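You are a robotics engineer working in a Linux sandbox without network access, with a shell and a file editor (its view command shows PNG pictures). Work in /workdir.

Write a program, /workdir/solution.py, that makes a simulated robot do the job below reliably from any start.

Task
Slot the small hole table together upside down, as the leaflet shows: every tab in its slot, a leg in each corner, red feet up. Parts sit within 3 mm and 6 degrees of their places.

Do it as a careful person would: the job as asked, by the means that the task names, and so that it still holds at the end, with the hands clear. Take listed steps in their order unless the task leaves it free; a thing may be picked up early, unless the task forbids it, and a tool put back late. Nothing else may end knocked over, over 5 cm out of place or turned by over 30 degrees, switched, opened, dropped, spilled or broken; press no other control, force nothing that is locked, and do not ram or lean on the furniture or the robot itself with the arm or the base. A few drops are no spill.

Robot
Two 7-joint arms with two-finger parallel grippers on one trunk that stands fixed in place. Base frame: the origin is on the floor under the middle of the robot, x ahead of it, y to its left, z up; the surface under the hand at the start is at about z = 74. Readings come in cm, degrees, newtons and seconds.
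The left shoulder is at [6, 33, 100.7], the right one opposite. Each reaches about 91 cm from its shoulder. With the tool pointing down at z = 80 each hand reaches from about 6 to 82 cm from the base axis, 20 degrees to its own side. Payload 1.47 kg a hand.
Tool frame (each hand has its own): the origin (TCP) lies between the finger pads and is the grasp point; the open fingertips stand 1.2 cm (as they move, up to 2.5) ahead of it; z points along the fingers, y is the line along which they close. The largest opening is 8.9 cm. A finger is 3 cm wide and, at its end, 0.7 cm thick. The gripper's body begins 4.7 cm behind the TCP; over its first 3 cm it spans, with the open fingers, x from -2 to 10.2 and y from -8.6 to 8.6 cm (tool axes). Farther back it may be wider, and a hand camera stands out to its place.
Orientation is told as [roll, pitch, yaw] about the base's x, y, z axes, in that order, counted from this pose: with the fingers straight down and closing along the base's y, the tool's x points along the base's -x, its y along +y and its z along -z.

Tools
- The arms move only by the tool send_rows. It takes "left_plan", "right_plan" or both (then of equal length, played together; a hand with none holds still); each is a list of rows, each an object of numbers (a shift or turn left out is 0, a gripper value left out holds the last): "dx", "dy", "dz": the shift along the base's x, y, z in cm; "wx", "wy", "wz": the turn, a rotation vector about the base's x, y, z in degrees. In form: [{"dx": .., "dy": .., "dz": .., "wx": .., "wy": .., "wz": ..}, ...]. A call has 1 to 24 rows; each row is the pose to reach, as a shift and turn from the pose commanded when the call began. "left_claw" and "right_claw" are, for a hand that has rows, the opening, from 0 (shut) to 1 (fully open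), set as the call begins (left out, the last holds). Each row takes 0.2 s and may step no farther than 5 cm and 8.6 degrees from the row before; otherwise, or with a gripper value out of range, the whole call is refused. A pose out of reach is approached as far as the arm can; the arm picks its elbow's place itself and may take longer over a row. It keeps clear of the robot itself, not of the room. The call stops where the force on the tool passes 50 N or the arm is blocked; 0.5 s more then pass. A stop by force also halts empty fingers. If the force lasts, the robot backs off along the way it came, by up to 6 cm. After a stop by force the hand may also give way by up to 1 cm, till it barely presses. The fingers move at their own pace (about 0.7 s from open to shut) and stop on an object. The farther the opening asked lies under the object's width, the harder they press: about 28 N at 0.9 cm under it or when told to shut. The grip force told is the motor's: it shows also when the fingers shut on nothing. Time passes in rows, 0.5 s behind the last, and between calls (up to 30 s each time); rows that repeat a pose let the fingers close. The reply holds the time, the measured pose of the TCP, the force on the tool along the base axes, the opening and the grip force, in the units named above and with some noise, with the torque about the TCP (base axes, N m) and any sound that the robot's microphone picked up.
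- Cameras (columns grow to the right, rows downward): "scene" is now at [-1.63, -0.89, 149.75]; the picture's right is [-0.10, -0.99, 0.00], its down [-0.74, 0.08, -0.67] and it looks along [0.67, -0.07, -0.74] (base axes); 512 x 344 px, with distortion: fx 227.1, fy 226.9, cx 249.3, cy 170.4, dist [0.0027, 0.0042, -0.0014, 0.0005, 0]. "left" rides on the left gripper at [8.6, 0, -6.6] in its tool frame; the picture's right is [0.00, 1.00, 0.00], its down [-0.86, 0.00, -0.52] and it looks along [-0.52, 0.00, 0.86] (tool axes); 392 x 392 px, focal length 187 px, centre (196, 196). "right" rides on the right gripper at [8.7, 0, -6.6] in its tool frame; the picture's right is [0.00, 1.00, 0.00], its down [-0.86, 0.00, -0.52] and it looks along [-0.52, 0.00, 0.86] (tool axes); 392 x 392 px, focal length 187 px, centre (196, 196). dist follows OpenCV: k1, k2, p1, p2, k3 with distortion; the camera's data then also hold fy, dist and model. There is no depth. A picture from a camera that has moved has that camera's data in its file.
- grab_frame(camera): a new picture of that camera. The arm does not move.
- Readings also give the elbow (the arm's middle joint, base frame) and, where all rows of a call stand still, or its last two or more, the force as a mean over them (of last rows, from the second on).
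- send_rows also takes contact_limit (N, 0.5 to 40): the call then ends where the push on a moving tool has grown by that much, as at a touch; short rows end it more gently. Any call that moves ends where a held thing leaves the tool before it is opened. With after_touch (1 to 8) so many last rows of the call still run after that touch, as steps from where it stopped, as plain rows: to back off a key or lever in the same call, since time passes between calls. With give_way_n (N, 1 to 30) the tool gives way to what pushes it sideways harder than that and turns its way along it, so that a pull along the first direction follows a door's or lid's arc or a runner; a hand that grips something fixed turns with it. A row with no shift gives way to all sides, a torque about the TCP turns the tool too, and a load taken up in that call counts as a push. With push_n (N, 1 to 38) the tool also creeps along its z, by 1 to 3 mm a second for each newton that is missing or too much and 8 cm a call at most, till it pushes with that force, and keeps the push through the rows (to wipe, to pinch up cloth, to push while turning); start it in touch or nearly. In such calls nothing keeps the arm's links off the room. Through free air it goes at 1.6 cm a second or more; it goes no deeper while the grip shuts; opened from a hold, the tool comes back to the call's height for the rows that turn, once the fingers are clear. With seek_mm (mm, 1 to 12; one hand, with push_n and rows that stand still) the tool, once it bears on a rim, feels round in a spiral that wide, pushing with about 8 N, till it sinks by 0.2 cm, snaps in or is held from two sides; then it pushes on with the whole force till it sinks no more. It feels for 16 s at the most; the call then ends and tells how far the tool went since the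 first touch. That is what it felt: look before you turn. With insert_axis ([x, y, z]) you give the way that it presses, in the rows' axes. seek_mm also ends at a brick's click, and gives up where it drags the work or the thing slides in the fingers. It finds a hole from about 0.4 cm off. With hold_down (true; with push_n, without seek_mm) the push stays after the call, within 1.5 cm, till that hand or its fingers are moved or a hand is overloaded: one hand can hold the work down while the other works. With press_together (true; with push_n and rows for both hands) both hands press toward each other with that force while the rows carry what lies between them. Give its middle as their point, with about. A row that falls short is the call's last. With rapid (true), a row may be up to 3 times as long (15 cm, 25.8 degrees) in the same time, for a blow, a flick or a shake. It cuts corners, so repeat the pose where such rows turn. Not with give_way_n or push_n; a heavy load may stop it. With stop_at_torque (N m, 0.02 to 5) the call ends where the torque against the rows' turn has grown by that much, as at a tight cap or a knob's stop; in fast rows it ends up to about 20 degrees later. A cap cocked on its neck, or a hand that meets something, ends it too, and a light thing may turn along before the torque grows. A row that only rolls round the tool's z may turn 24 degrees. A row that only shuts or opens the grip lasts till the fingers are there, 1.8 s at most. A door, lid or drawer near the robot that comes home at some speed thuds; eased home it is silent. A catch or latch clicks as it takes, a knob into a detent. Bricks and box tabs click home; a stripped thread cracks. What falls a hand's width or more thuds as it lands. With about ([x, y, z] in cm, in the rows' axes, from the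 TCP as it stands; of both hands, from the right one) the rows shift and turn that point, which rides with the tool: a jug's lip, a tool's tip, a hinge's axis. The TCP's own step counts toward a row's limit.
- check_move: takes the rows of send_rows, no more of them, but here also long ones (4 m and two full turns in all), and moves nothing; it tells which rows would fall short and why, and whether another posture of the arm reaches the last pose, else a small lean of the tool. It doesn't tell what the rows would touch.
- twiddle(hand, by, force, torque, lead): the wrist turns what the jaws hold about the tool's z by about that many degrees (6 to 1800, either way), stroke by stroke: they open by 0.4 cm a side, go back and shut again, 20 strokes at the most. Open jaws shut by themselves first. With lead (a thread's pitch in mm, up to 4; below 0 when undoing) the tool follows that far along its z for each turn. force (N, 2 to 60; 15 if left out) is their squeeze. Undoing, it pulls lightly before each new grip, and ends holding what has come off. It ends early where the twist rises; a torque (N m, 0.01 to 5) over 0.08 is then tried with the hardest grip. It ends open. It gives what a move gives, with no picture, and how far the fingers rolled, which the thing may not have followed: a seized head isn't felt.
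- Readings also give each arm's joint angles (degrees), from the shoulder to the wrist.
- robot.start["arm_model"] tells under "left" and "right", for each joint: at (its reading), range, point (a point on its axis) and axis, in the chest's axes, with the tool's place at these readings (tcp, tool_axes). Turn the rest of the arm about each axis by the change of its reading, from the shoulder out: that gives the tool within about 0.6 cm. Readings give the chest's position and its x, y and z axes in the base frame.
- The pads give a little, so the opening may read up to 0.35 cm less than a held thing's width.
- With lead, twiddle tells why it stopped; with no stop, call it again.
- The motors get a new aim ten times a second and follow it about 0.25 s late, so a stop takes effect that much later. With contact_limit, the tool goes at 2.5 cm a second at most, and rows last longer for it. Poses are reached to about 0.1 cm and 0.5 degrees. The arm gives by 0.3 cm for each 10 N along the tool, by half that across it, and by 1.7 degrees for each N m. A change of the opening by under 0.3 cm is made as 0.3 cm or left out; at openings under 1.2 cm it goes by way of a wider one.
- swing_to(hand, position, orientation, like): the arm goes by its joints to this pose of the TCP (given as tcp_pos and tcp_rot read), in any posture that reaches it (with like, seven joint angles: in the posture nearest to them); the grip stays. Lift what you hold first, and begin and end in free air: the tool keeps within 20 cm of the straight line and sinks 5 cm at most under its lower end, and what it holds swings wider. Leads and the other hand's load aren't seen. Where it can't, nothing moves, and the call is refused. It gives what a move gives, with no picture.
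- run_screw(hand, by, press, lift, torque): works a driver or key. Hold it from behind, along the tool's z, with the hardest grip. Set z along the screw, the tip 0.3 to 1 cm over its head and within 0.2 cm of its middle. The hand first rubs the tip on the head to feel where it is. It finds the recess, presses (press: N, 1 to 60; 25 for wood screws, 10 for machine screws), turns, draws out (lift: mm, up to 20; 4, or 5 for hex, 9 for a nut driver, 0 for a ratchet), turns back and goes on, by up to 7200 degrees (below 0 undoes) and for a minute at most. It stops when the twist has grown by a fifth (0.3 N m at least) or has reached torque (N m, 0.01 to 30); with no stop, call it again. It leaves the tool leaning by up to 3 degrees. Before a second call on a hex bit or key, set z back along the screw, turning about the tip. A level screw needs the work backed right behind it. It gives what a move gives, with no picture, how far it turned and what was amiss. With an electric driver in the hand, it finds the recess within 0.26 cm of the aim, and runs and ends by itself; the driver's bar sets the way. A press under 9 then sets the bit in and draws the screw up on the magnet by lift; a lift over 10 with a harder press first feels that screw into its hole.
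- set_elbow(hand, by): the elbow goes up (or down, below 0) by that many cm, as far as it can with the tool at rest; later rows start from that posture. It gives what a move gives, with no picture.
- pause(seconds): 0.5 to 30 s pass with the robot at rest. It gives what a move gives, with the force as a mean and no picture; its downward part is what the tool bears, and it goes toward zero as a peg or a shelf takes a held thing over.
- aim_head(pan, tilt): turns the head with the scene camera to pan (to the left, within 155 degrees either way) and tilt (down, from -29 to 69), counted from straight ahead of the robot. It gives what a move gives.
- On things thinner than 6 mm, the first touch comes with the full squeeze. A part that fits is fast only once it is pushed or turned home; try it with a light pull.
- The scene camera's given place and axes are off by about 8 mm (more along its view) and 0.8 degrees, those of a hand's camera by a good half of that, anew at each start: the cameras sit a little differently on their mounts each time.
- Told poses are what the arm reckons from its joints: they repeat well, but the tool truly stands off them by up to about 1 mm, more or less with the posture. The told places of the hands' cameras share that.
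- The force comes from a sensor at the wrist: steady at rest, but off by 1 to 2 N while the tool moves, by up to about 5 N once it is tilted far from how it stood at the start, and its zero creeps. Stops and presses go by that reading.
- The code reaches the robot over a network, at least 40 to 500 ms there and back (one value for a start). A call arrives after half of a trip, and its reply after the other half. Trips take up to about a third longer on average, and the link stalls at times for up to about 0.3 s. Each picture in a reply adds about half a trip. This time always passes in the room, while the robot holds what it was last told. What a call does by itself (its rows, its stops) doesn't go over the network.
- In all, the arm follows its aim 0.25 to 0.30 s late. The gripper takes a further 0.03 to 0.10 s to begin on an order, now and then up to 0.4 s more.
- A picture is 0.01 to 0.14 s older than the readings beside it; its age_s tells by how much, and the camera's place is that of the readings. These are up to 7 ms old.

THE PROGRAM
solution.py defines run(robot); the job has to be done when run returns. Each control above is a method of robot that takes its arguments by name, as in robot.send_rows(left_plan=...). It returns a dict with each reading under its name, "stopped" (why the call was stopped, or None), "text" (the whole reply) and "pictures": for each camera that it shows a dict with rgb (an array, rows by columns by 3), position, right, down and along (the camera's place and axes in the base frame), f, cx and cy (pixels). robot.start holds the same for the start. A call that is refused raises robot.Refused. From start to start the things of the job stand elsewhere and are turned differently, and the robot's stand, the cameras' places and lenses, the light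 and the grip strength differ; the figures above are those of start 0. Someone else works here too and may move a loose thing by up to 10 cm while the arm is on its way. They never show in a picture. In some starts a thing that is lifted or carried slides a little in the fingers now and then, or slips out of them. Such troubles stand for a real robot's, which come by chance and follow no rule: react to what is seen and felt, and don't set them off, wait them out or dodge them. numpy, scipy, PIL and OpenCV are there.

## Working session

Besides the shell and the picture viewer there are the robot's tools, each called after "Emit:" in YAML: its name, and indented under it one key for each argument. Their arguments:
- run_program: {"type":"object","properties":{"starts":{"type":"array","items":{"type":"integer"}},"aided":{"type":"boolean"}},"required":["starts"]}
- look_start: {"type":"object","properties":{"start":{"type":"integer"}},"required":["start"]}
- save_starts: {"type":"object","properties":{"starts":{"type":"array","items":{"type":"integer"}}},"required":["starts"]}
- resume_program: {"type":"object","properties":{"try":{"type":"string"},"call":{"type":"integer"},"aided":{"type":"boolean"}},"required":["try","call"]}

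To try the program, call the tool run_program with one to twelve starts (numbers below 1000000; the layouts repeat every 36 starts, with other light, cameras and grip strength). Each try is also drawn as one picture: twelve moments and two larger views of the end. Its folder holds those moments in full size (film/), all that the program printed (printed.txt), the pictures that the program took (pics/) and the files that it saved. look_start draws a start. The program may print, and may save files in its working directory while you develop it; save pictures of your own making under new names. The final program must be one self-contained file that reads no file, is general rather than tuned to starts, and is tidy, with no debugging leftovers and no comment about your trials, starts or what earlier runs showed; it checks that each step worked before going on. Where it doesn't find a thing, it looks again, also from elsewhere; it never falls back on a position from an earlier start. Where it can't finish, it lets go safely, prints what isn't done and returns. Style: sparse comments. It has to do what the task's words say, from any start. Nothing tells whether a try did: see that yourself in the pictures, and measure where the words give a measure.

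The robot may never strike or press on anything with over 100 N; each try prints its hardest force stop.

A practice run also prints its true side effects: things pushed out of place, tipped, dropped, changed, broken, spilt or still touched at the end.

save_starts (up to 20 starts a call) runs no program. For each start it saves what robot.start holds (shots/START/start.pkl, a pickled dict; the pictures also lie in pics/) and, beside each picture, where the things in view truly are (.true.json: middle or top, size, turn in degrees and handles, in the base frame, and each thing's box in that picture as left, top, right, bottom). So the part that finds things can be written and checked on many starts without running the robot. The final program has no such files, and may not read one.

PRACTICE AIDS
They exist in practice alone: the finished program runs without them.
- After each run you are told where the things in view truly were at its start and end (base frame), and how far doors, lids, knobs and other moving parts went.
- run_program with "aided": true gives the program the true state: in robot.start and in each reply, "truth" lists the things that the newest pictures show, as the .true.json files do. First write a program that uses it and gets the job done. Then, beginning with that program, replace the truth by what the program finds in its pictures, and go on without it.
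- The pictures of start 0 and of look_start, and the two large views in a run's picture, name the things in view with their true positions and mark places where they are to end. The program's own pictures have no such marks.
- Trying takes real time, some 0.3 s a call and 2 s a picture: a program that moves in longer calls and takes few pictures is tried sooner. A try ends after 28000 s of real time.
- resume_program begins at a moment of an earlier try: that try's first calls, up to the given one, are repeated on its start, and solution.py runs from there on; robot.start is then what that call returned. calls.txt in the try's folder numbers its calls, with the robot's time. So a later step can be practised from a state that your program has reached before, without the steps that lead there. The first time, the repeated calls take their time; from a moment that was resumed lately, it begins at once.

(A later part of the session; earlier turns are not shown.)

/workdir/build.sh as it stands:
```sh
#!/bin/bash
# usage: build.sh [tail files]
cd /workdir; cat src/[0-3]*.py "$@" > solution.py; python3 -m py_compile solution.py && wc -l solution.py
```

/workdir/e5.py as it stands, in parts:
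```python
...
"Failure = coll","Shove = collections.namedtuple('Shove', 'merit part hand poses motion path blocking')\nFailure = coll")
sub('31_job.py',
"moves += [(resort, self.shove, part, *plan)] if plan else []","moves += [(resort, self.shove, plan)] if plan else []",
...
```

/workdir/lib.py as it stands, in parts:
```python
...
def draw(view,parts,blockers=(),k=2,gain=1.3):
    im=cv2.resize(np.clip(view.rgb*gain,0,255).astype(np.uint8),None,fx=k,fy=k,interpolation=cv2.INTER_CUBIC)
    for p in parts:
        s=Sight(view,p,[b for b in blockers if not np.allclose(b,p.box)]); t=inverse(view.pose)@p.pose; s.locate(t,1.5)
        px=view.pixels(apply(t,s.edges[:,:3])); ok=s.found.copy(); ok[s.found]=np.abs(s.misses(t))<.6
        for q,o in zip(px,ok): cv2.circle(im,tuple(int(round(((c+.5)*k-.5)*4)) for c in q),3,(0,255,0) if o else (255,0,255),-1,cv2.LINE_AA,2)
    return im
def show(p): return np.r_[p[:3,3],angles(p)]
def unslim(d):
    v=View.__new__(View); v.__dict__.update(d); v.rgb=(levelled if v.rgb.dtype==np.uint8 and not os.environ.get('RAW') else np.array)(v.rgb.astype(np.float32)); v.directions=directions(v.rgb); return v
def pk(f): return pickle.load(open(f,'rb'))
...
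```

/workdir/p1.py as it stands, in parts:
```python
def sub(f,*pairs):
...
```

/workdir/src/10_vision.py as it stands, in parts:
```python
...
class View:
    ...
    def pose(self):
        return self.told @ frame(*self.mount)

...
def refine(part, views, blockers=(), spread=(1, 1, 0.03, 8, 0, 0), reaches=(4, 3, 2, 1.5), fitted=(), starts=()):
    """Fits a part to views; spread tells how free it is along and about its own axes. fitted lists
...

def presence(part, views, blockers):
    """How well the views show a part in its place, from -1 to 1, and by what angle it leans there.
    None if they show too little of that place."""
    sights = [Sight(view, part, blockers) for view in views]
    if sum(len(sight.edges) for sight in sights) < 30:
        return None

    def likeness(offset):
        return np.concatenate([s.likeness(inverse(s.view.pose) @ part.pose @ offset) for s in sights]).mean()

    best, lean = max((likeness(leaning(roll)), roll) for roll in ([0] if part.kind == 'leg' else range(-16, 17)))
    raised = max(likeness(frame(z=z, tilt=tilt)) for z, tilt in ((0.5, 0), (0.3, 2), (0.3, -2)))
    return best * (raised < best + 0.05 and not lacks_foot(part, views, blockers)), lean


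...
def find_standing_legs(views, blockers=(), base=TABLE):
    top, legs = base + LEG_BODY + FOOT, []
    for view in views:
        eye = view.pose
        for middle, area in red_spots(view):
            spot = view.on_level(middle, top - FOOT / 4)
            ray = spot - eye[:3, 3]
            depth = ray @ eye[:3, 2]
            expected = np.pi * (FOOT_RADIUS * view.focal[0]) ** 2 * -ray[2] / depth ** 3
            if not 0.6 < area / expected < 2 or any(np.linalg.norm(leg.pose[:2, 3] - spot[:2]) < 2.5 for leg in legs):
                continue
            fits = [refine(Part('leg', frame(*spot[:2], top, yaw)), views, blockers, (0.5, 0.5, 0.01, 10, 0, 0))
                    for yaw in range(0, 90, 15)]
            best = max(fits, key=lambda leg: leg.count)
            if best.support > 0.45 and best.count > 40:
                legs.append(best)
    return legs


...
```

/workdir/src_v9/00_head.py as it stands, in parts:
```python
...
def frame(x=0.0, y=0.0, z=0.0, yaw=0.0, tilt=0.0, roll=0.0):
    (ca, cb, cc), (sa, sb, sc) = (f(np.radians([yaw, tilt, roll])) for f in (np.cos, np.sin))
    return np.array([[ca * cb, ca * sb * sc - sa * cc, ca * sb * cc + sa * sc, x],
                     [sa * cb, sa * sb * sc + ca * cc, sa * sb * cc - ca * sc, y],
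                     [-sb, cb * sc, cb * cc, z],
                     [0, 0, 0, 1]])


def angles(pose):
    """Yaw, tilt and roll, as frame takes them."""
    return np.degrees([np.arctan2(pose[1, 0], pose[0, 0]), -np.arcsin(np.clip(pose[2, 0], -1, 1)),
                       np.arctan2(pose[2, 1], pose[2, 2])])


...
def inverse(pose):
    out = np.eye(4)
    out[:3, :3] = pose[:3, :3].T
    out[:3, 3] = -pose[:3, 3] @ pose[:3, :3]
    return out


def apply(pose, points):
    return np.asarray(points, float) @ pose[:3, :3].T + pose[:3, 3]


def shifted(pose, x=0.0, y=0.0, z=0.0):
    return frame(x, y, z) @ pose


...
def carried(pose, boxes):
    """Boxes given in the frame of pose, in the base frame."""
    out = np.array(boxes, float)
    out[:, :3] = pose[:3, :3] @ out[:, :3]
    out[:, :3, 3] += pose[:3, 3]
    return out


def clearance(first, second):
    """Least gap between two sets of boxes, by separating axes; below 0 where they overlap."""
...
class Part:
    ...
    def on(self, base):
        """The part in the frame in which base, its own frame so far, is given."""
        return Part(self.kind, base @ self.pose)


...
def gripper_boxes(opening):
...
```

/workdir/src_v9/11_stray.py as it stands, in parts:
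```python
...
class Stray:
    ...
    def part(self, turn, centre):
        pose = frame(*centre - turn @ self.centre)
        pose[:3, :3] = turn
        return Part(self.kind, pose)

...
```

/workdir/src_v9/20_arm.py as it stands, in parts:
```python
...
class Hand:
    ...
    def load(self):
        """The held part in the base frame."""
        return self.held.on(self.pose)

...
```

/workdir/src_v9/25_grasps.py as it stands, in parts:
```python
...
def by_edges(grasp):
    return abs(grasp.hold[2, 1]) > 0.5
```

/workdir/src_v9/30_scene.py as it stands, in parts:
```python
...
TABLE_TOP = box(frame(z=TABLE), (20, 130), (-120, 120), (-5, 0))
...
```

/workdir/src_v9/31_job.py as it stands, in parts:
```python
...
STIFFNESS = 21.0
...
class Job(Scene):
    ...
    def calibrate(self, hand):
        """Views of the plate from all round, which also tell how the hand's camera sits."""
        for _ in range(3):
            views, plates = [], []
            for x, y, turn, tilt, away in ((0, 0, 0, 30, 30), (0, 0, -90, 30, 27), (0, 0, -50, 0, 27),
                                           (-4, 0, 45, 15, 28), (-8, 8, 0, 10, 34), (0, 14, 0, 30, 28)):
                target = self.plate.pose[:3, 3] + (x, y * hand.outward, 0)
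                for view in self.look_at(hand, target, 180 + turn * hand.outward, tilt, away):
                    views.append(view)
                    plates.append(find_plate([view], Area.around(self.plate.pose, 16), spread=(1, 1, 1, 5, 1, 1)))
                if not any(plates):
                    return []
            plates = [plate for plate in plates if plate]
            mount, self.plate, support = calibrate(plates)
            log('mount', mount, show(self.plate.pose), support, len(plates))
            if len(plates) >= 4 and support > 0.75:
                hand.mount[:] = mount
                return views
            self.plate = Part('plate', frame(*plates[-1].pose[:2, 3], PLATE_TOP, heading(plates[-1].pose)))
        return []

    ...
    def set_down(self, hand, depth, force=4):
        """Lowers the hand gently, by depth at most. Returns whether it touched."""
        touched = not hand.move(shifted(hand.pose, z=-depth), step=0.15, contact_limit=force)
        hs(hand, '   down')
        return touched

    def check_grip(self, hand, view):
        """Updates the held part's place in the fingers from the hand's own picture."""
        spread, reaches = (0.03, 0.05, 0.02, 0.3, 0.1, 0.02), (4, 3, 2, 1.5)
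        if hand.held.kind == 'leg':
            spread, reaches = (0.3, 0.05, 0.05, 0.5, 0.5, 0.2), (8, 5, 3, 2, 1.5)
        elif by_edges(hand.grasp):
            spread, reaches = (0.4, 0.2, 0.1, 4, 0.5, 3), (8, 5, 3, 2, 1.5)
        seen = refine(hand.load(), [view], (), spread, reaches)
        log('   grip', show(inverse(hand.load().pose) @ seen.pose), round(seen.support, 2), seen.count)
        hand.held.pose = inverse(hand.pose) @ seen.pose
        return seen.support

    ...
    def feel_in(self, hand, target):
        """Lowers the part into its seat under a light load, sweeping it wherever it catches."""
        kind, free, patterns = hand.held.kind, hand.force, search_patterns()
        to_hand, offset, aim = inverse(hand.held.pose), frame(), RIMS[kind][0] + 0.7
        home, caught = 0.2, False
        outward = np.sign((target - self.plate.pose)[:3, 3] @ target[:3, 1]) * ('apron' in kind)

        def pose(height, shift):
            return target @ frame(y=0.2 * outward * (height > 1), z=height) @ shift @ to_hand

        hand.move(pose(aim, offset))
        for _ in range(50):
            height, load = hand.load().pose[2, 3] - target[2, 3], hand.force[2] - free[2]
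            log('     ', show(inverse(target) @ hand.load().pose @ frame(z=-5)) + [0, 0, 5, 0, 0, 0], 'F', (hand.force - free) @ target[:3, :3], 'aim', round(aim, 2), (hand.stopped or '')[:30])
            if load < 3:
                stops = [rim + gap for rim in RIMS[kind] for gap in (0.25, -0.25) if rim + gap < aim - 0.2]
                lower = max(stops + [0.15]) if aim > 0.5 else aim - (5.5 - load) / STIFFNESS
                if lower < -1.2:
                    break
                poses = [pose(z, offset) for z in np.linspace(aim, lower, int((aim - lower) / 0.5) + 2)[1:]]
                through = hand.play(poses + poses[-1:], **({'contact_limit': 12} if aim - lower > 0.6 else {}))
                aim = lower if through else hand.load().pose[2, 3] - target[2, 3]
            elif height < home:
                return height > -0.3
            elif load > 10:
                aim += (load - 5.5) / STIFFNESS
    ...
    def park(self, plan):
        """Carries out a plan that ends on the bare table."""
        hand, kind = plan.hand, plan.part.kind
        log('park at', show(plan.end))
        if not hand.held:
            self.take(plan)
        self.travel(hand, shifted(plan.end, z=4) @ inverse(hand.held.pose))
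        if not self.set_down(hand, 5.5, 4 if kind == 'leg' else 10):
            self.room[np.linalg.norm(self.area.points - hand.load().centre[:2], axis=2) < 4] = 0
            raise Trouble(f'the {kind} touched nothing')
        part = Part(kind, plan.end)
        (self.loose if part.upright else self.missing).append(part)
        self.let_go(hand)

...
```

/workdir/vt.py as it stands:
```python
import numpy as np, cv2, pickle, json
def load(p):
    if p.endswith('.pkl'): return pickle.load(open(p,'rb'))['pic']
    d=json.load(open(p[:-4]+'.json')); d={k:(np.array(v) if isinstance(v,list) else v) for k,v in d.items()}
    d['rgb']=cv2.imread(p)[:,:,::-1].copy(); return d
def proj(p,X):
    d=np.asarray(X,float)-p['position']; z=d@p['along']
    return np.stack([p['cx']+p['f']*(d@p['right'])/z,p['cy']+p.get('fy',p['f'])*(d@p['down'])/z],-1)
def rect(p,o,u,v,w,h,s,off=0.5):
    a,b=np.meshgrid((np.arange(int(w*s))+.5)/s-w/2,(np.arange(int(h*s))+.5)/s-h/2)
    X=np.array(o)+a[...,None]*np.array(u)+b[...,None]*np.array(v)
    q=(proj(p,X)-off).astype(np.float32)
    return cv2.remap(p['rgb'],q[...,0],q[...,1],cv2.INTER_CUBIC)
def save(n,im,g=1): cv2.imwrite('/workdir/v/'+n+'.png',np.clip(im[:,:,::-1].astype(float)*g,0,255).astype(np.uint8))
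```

```bash
cd /workdir && cat > /tmp/e.py <<'E'
from p1 import sub
sub('10_vision.py',"if best.support > 0.45 and best.count > 40:","if best.support > 0.38 and best.count > 40:")
sub('31_job.py',"if len(plates) >= 4 and support > 0.75:","if len(plates) >= 4 and support > 0.8 * np.mean([plate.support for plate in plates]):",
'''        spread, reaches = (0.03, 0.05, 0.02, 0.3, 0.1, 0.02), (4, 3, 2, 1.5)
        if hand.held.kind == 'leg':
            spread, reaches = (0.3, 0.05, 0.05, 0.5, 0.5, 0.2), (8, 5, 3, 2, 1.5)
        elif by_edges(hand.grasp):
            spread, reaches = (0.4, 0.2, 0.1, 4, 0.5, 3), (8, 5, 3, 2, 1.5)
        seen = refine(hand.load(), [view], (), spread, reaches)
''','''        if hand.held.kind == 'leg':
            seen = fit_held_leg(hand.load(), hand.pose, view)
        elif by_edges(hand.grasp):
            seen = refine(hand.load(), [view], (), (0.4, 0.2, 0.1, 4, 0.5, 3), (8, 5, 3, 2, 1.5))
        else:
            seen = refine(hand.load(), [view], (), (0.03, 0.05, 0.02, 0.3, 0.1, 0.02))
''',
'''        home, caught = 0.2, False
''','''        home, caught, load = 0.2, False, 0
''',
'''            height, load = hand.load().pose[2, 3] - target[2, 3], hand.force[2] - free[2]
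''','''            height, load, before = hand.load().pose[2, 3] - target[2, 3], hand.force[2] - free[2], load
''',
'''                lower = max(stops + [0.15]) if aim > 0.5 else aim - (5.5 - load) / STIFFNESS
''','''                touching = aim <= 0.5 or hand.stopped or load > max(before, 0) + 1.2
                lower = aim - (5.5 - load) / STIFFNESS if touching else max(stops + [0.15])
''')
sub('10_vision.py','''def presence(''','''def fit_held_leg(leg, hand_pose, view):
    """Fits a leg that may have slid between the fingers or, failing that, swung round in them."""
    starts = [frame(x, 0, z) for z in (0, -0.4, -0.8) for x in (0, -0.25, 0.25)]
    seen = refine(leg, [view], (), (0.1, 0.05, 0.05, 0.5, 0.5, 0.2), (5, 3, 2, 1.5), starts=starts[1:])
    for tilt in range(-60, 61, 5) if seen.support < 0.4 else ():
        swung = leg.on(hand_pose @ frame(tilt=tilt) @ inverse(hand_pose))
        swung = refine(swung, [view], (), (0.3, 0.05, 0.3, 0.5, 3, 0.2), (8, 5, 3, 2, 1.5), starts=starts[1:3])
        if swung.support > max(0.55, seen.support):
            seen = swung
    return seen


def presence(''')
E
python3 /tmp/e.py; cat > q6.py <<'E'
from lib import *
seqs=pk('/tmp/legseqs.pkl')
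R=[]
for s in seqs:
    row=[]
    p0=s[0]['prior']
    held=p0
    for e in s:
        v=unslim(e['d']['view']); H=e['d']['hand']
        seen=fit_held_leg(Part('leg',H@held),H,v); held=inverse(H)@seen.pose
        a=inverse(p0)@held; b=inverse(p0)@e['post']
        row+=[a[0,3],a[2,3],angles(a)[1],apply(a,(0,0,-11))[0],seen.support,apply(b,(0,0,-11))[0],e['support']]
        if e['sag']: held=inverse(H)@shifted(H@held,z=(H@e['post'])[2,3]-e['sag']-(H@held)[2,3])
    if len(s)!=2: print(s[0]['run'][5:],np.array(row)); continue
    R.append(row+[s[1]['steps'],s[0]['sag']])
    if abs(row[10]-row[12])>0.12 or abs(row[9])>1 or s[1]['steps']>7 or row[11]<.5: print(s[0]['run'][5:],s[0]['n'],np.array(R[-1]))
R=np.array(R); print('x z tilt bottom supp oldbottom oldsupp'); print(np.percentile(R,[0,5,25,50,75,95,100],axis=0))
print(np.std(R[:,3]-R[:,10]),np.std(R[:,5]-R[:,12]))
E
time python3 q6.py
```

```text
040_start1016 23 [-0.01  0.    0.22 -0.05  0.61 -0.05  0.61  0.02  0.    0.63 -0.1   0.47 -0.11  0.46  6.   -0.01]
040_start1020 [-0.   -0.04 -0.1   0.02  0.75  0.02  0.71  0.1  -0.28  0.87 -0.07  0.75 -0.09  0.53  0.05 -0.26  0.82 -0.11  0.86 -0.14  0.47  0.1  -0.26  0.81 -0.06  0.82 -0.07  0.78]
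040_start1020 27 [ 0.06 -0.02  0.38 -0.02  0.64 -0.02  0.64  0.01  0.02  1.25 -0.23  0.54 -0.24  0.53 13.   -0.04]
042_start1008 19 [-0.04 -0.    0.27 -0.09  0.47 -0.08  0.44 -0.    0.    0.46 -0.09  0.47 -0.1   0.49  6.    0.04]
042_start1030 23 [ 0.04 -0.03  0.09  0.03  0.92  0.01  0.56  0.05 -0.04  0.05  0.04  0.88 -0.17  0.76  6.    0.1 ]
042_start1036 21 [-0.01 -0.05  0.05 -0.02  0.71 -0.06  0.43 -0.01 -0.04  0.06 -0.03  0.81 -0.19  0.38  6.    0.1 ]
042_start1039 24 [-0.03 -0.01 -0.62  0.09  0.86 -0.5   0.76 -0.01 -0.05 -0.64  0.11  0.85 -0.5   0.63  7.    0.05]
042_start1040 23 [ 0.02 -0.   -0.1   0.04  0.42  0.04  0.42  0.02  0.02 -0.13  0.05  0.42  0.05  0.45  6.   -0.01]
045_start2021 23 [ 0.12 -0.45  1.07 -0.08  0.62 -0.06  0.44  0.15 -0.47  1.44 -0.13  0.71 -0.12  0.76  6.    0.53]
045_start2022 23 [ 0.15 -0.39  1.88 -0.21  0.65 -0.13  0.49  0.2  -0.48  2.29 -0.24  0.71 -0.24  0.69  6.    0.51]
045_start2025 25 [ 0.07 -0.01  2.21 -0.35  0.93 -0.36  0.92  0.06  0.07  2.34 -0.39  0.89 -0.4   0.91 13.   -0.09]
045_start2026 20 [ 0.11 -0.4   0.79 -0.04  0.61 -0.06  0.33  0.11 -0.39  1.02 -0.08  0.69 -0.03  0.73  6.    0.32]
046_start2026 23 [ 0.07 -0.46  1.36 -0.19  0.53 -0.14  0.5   0.17 -0.6   2.21 -0.26  0.68 -0.23  0.71  6.    0.7 ]
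046_start2031 21 [-0.05 -0.04  0.28 -0.1   0.93 -0.14  0.57 -0.08 -0.02  0.3  -0.14  0.85 -0.28  0.61  6.    0.02]
046_start2033 17 [-0.06 -0.01  0.48 -0.15  0.74 -0.2   0.58 -0.04 -0.01  0.47 -0.13  0.64 -0.33  0.42 13.    0.12]
046_start2033 [-0.13  0.02  0.59 -0.25  0.57 -0.26  0.51 -0.13  0.06  0.54 -0.23  0.57 -0.39  0.39  0.09  0.03 -0.02  0.09  0.25 -0.23  0.19]
046_start2033 24 [-0.18  0.04  0.32 -0.25  0.68 -0.27  0.53 -0.17  0.04  0.43 -0.25  0.69 -0.41  0.46  6.    0.05]
046_start2035 21 [ 0.22 -0.35  1.16 -0.    0.49 -0.02  0.46  0.23 -0.37  1.7  -0.09  0.73 -0.08  0.75  6.    0.31]
046_start2036 23 [-0.13 -0.04  0.25 -0.18  0.56 -0.17  0.56  0.02 -0.3   1.98 -0.36  0.55 -0.28  0.51  6.   -0.04]
x z tilt bottom supp oldbottom oldsupp
[[-0.18 -0.46 -0.62 -0.35  0.33 -0.5   0.25 -0.17 -1.55 -0.64 -0.39  0.42 -0.5   0.38  5.   -0.16]
 [-0.08 -0.27 -0.08 -0.13  0.49 -0.14  0.43 -0.07 -0.26 -0.17 -0.15  0.54 -0.24  0.46  5.   -0.1 ]
 [-0.01 -0.05  0.09 -0.06  0.6  -0.06  0.57 -0.01 -0.05  0.08 -0.06  0.64 -0.07  0.61  6.   -0.06]
 [ 0.03 -0.02  0.21 -0.01  0.71 -0.02  0.69  0.03 -0.03  0.22 -0.02  0.72 -0.02  0.71  6.   -0.03]
 [ 0.07 -0.01  0.33  0.03  0.78  0.03  0.78  0.07 -0.01  0.4   0.03  0.82  0.03  0.8   6.    0.01]
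 [ 0.13  0.03  0.59  0.09  0.88  0.09  0.87  0.15  0.03  0.93  0.09  0.9   0.09  0.9   6.    0.13]
 [ 0.22  0.07  2.21  0.14  0.93  0.14  0.92  0.23  0.07  2.34  0.17  0.93  0.15  0.93 13.    1.56]]
0.040305486982814324 0.04845514040980169
real	0m15.459s
user	0m15.178s
sys	0m0.428s
```

```bash
cd /workdir && cat > q11.py <<'E'
from lib import *
d=pk('runs/046_start2033/look021.pkl'); v=unslim(d['view']); H=d['hand']; leg=Part('leg',H@d['held'][1])
out=[]
for tilt,x,z in itertools.product(range(-70,1,5),np.arange(-1,1.1,.5),np.arange(-1,1.1,.5)):
    s=refine(leg.on(H@frame(x,0,z,tilt=tilt)@inverse(H)),[v],(),(0.3,0.05,0.3,0.5,3,0.2),(8,5,3,2,1.5))
    out.append((s.support,s.count,tilt,x,z,s))
out.sort(key=lambda o:-o[0])
for o in out[:6]:
    m=inverse(H)@o[5].pose@inverse(d['held'][1]); A=(np.eye(3)-m[:3,:3])[np.ix_([0,2],[0,2])]
    print(o[:5],show(inverse(H)@o[5].pose),'pivot',np.linalg.solve(A,m[[0,2],3]))
save('a',draw(v,[out[0][5]],k=3))
E
python3 q11.py
```

```text
(0.5138888888888888, 37, -50, np.float64(-1.0), np.float64(-1.0)) [ -2.84  -0.04  -0.1    0.77 -65.79  -0.71] pivot [-0.01 -1.9 ]
(0.4861111111111111, 35, -55, np.float64(0.0), np.float64(1.0)) [ -0.83  -0.04   1.32   5.2  -67.49  -4.87] pivot [-0.44  0.86]
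(0.4583333333333333, 33, -55, np.float64(1.0), np.float64(0.5)) [ -0.15  -0.13   1.04   5.29 -67.46  -4.96] pivot [0.18 1.38]
(0.4583333333333333, 33, -50, np.float64(-1.0), np.float64(-0.5)) [ -2.57  -0.03  -0.2    0.61 -65.62  -0.6 ] pivot [ 0.24 -1.69]
(0.4583333333333333, 33, -20, np.float64(-1.0), np.float64(0.0)) [ -2.07   0.07   1.99   0.4  -24.2   -0.12] pivot [-3.95 -7.39]
(0.4583333333333333, 33, -15, np.float64(-1.0), np.float64(0.0)) [ -2.07   0.06   1.99   0.43 -24.11  -0.08] pivot [-3.96 -7.44]
```

```bash
cd /workdir && cat > /tmp/e.py <<'E'
from p1 import sub
sub('10_vision.py',('def fit_held_leg','def presence('),'')
sub('31_job.py',
'''            seen = fit_held_leg(hand.load(), hand.pose, view)
''','''            starts = [frame(x, 0, z) for z in (0, -0.4, -0.8) for x in (0, -0.25, 0.25)][1:]
            seen = refine(hand.load(), [view], (), (0.1, 0.05, 0.05, 0.5, 0.5, 0.2), (5, 3, 2, 1.5), starts=starts)
''',
'''        if not self.set_down(hand, 5.5, 4 if kind == 'leg' else 10):
''','''        depth = max(5.5, clearance(carried(hand.pose, gripper_boxes(hand.width)), [TABLE_TOP]) - 0.5)
        if not self.set_down(hand, depth, 4 if kind == 'leg' else 10):
''',
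'''        (self.loose if part.upright else self.missing).append(part)
''','''        standing = part.upright and hand.load().pose[2, 3] > part.pose[2, 3] - 1.5
        (self.loose if standing else self.missing).append(part)
''')
E
cat p1.py; python3 /tmp/e.py; diff -r src_v9 src; grep -h -A1 "^park at" runs/04[256]*/log.txt | grep -c . ; grep -h "   down" runs/04[256]*/log.txt | grep -vc stopped
```

```text
def sub(f,*pairs):
    s=open('/workdir/src/'+f).read()
    for a,b in zip(pairs[::2],pairs[1::2]):
        if isinstance(a,tuple):
            i=s.index(a[0]); j=s.index(a[1],i+1); s=s[:i]+b+s[j:]
        else:
            assert s.count(a)==1,(s.count(a),a); s=s.replace(a,b)
    open('/workdir/src/'+f,'w').write(s)
diff -r src_v9/10_vision.py src/10_vision.py
9a10,17
> def levelled(rgb):
>     """Raises the contrast of a dim or soft picture, and smooths the grain that this brings out."""
>     grey = rgb.mean(2)
>     strong = np.percentile(np.hypot(cv2.Sobel(grey, -1, 1, 0), cv2.Sobel(grey, -1, 0, 1)), 97)
>     gain = float(np.clip(235 / (strong + 1), 1, 1.8))
>     return gain * cv2.GaussianBlur(rgb, (0, 0), 0.4 * gain)
> 
> 
14c22
<         self.rgb = np.asarray(picture['rgb'], np.float32)
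---
>         self.rgb = levelled(np.asarray(picture['rgb'], np.float32))
345c353
<             if best.support > 0.45 and best.count > 40:
---
>             if best.support > 0.38 and best.count > 40:
diff -r src_v9/31_job.py src/31_job.py
172c172
<             if len(plates) >= 4 and support > 0.75:
---
>             if len(plates) >= 4 and support > 0.8 * np.mean([plate.support for plate in plates]):
392d391
<         spread, reaches = (0.03, 0.05, 0.02, 0.3, 0.1, 0.02), (4, 3, 2, 1.5)
394c393,394
<             spread, reaches = (0.3, 0.05, 0.05, 0.5, 0.5, 0.2), (8, 5, 3, 2, 1.5)
---
>             starts = [frame(x, 0, z) for z in (0, -0.4, -0.8) for x in (0, -0.25, 0.25)][1:]
>             seen = refine(hand.load(), [view], (), (0.1, 0.05, 0.05, 0.5, 0.5, 0.2), (5, 3, 2, 1.5), starts=starts)
396,397c396,398
<             spread, reaches = (0.4, 0.2, 0.1, 4, 0.5, 3), (8, 5, 3, 2, 1.5)
<         seen = refine(hand.load(), [view], (), spread, reaches)
---
>             seen = refine(hand.load(), [view], (), (0.4, 0.2, 0.1, 4, 0.5, 3), (8, 5, 3, 2, 1.5))
>         else:
>             seen = refine(hand.load(), [view], (), (0.03, 0.05, 0.02, 0.3, 0.1, 0.02))
438c439
<         home, caught = 0.2, False
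---
>         home, caught, load = 0.2, False, 0
446c447
<             height, load = hand.load().pose[2, 3] - target[2, 3], hand.force[2] - free[2]
---
>             height, load, before = hand.load().pose[2, 3] - target[2, 3], hand.force[2] - free[2], load
450c451,452
<                 lower = max(stops + [0.15]) if aim > 0.5 else aim - (5.5 - load) / STIFFNESS
---
>                 touching = aim <= 0.5 or hand.stopped or load > max(before, 0) + 1.2
>                 lower = aim - (5.5 - load) / STIFFNESS if touching else max(stops + [0.15])
505c507,508
<         if not self.set_down(hand, 5.5, 4 if kind == 'leg' else 10):
---
>         depth = max(5.5, clearance(carried(hand.pose, gripper_boxes(hand.width)), [TABLE_TOP]) - 0.5)
>         if not self.set_down(hand, depth, 4 if kind == 'leg' else 10):
509c512,513
<         (self.loose if part.upright else self.missing).append(part)
---
>         standing = part.upright and hand.load().pose[2, 3] > part.pose[2, 3] - 1.5
>         (self.loose if standing else self.missing).append(part)
185
21
```

```bash
cd /workdir && ./build.sh devtail.py
```

```text
2252 solution.py
```

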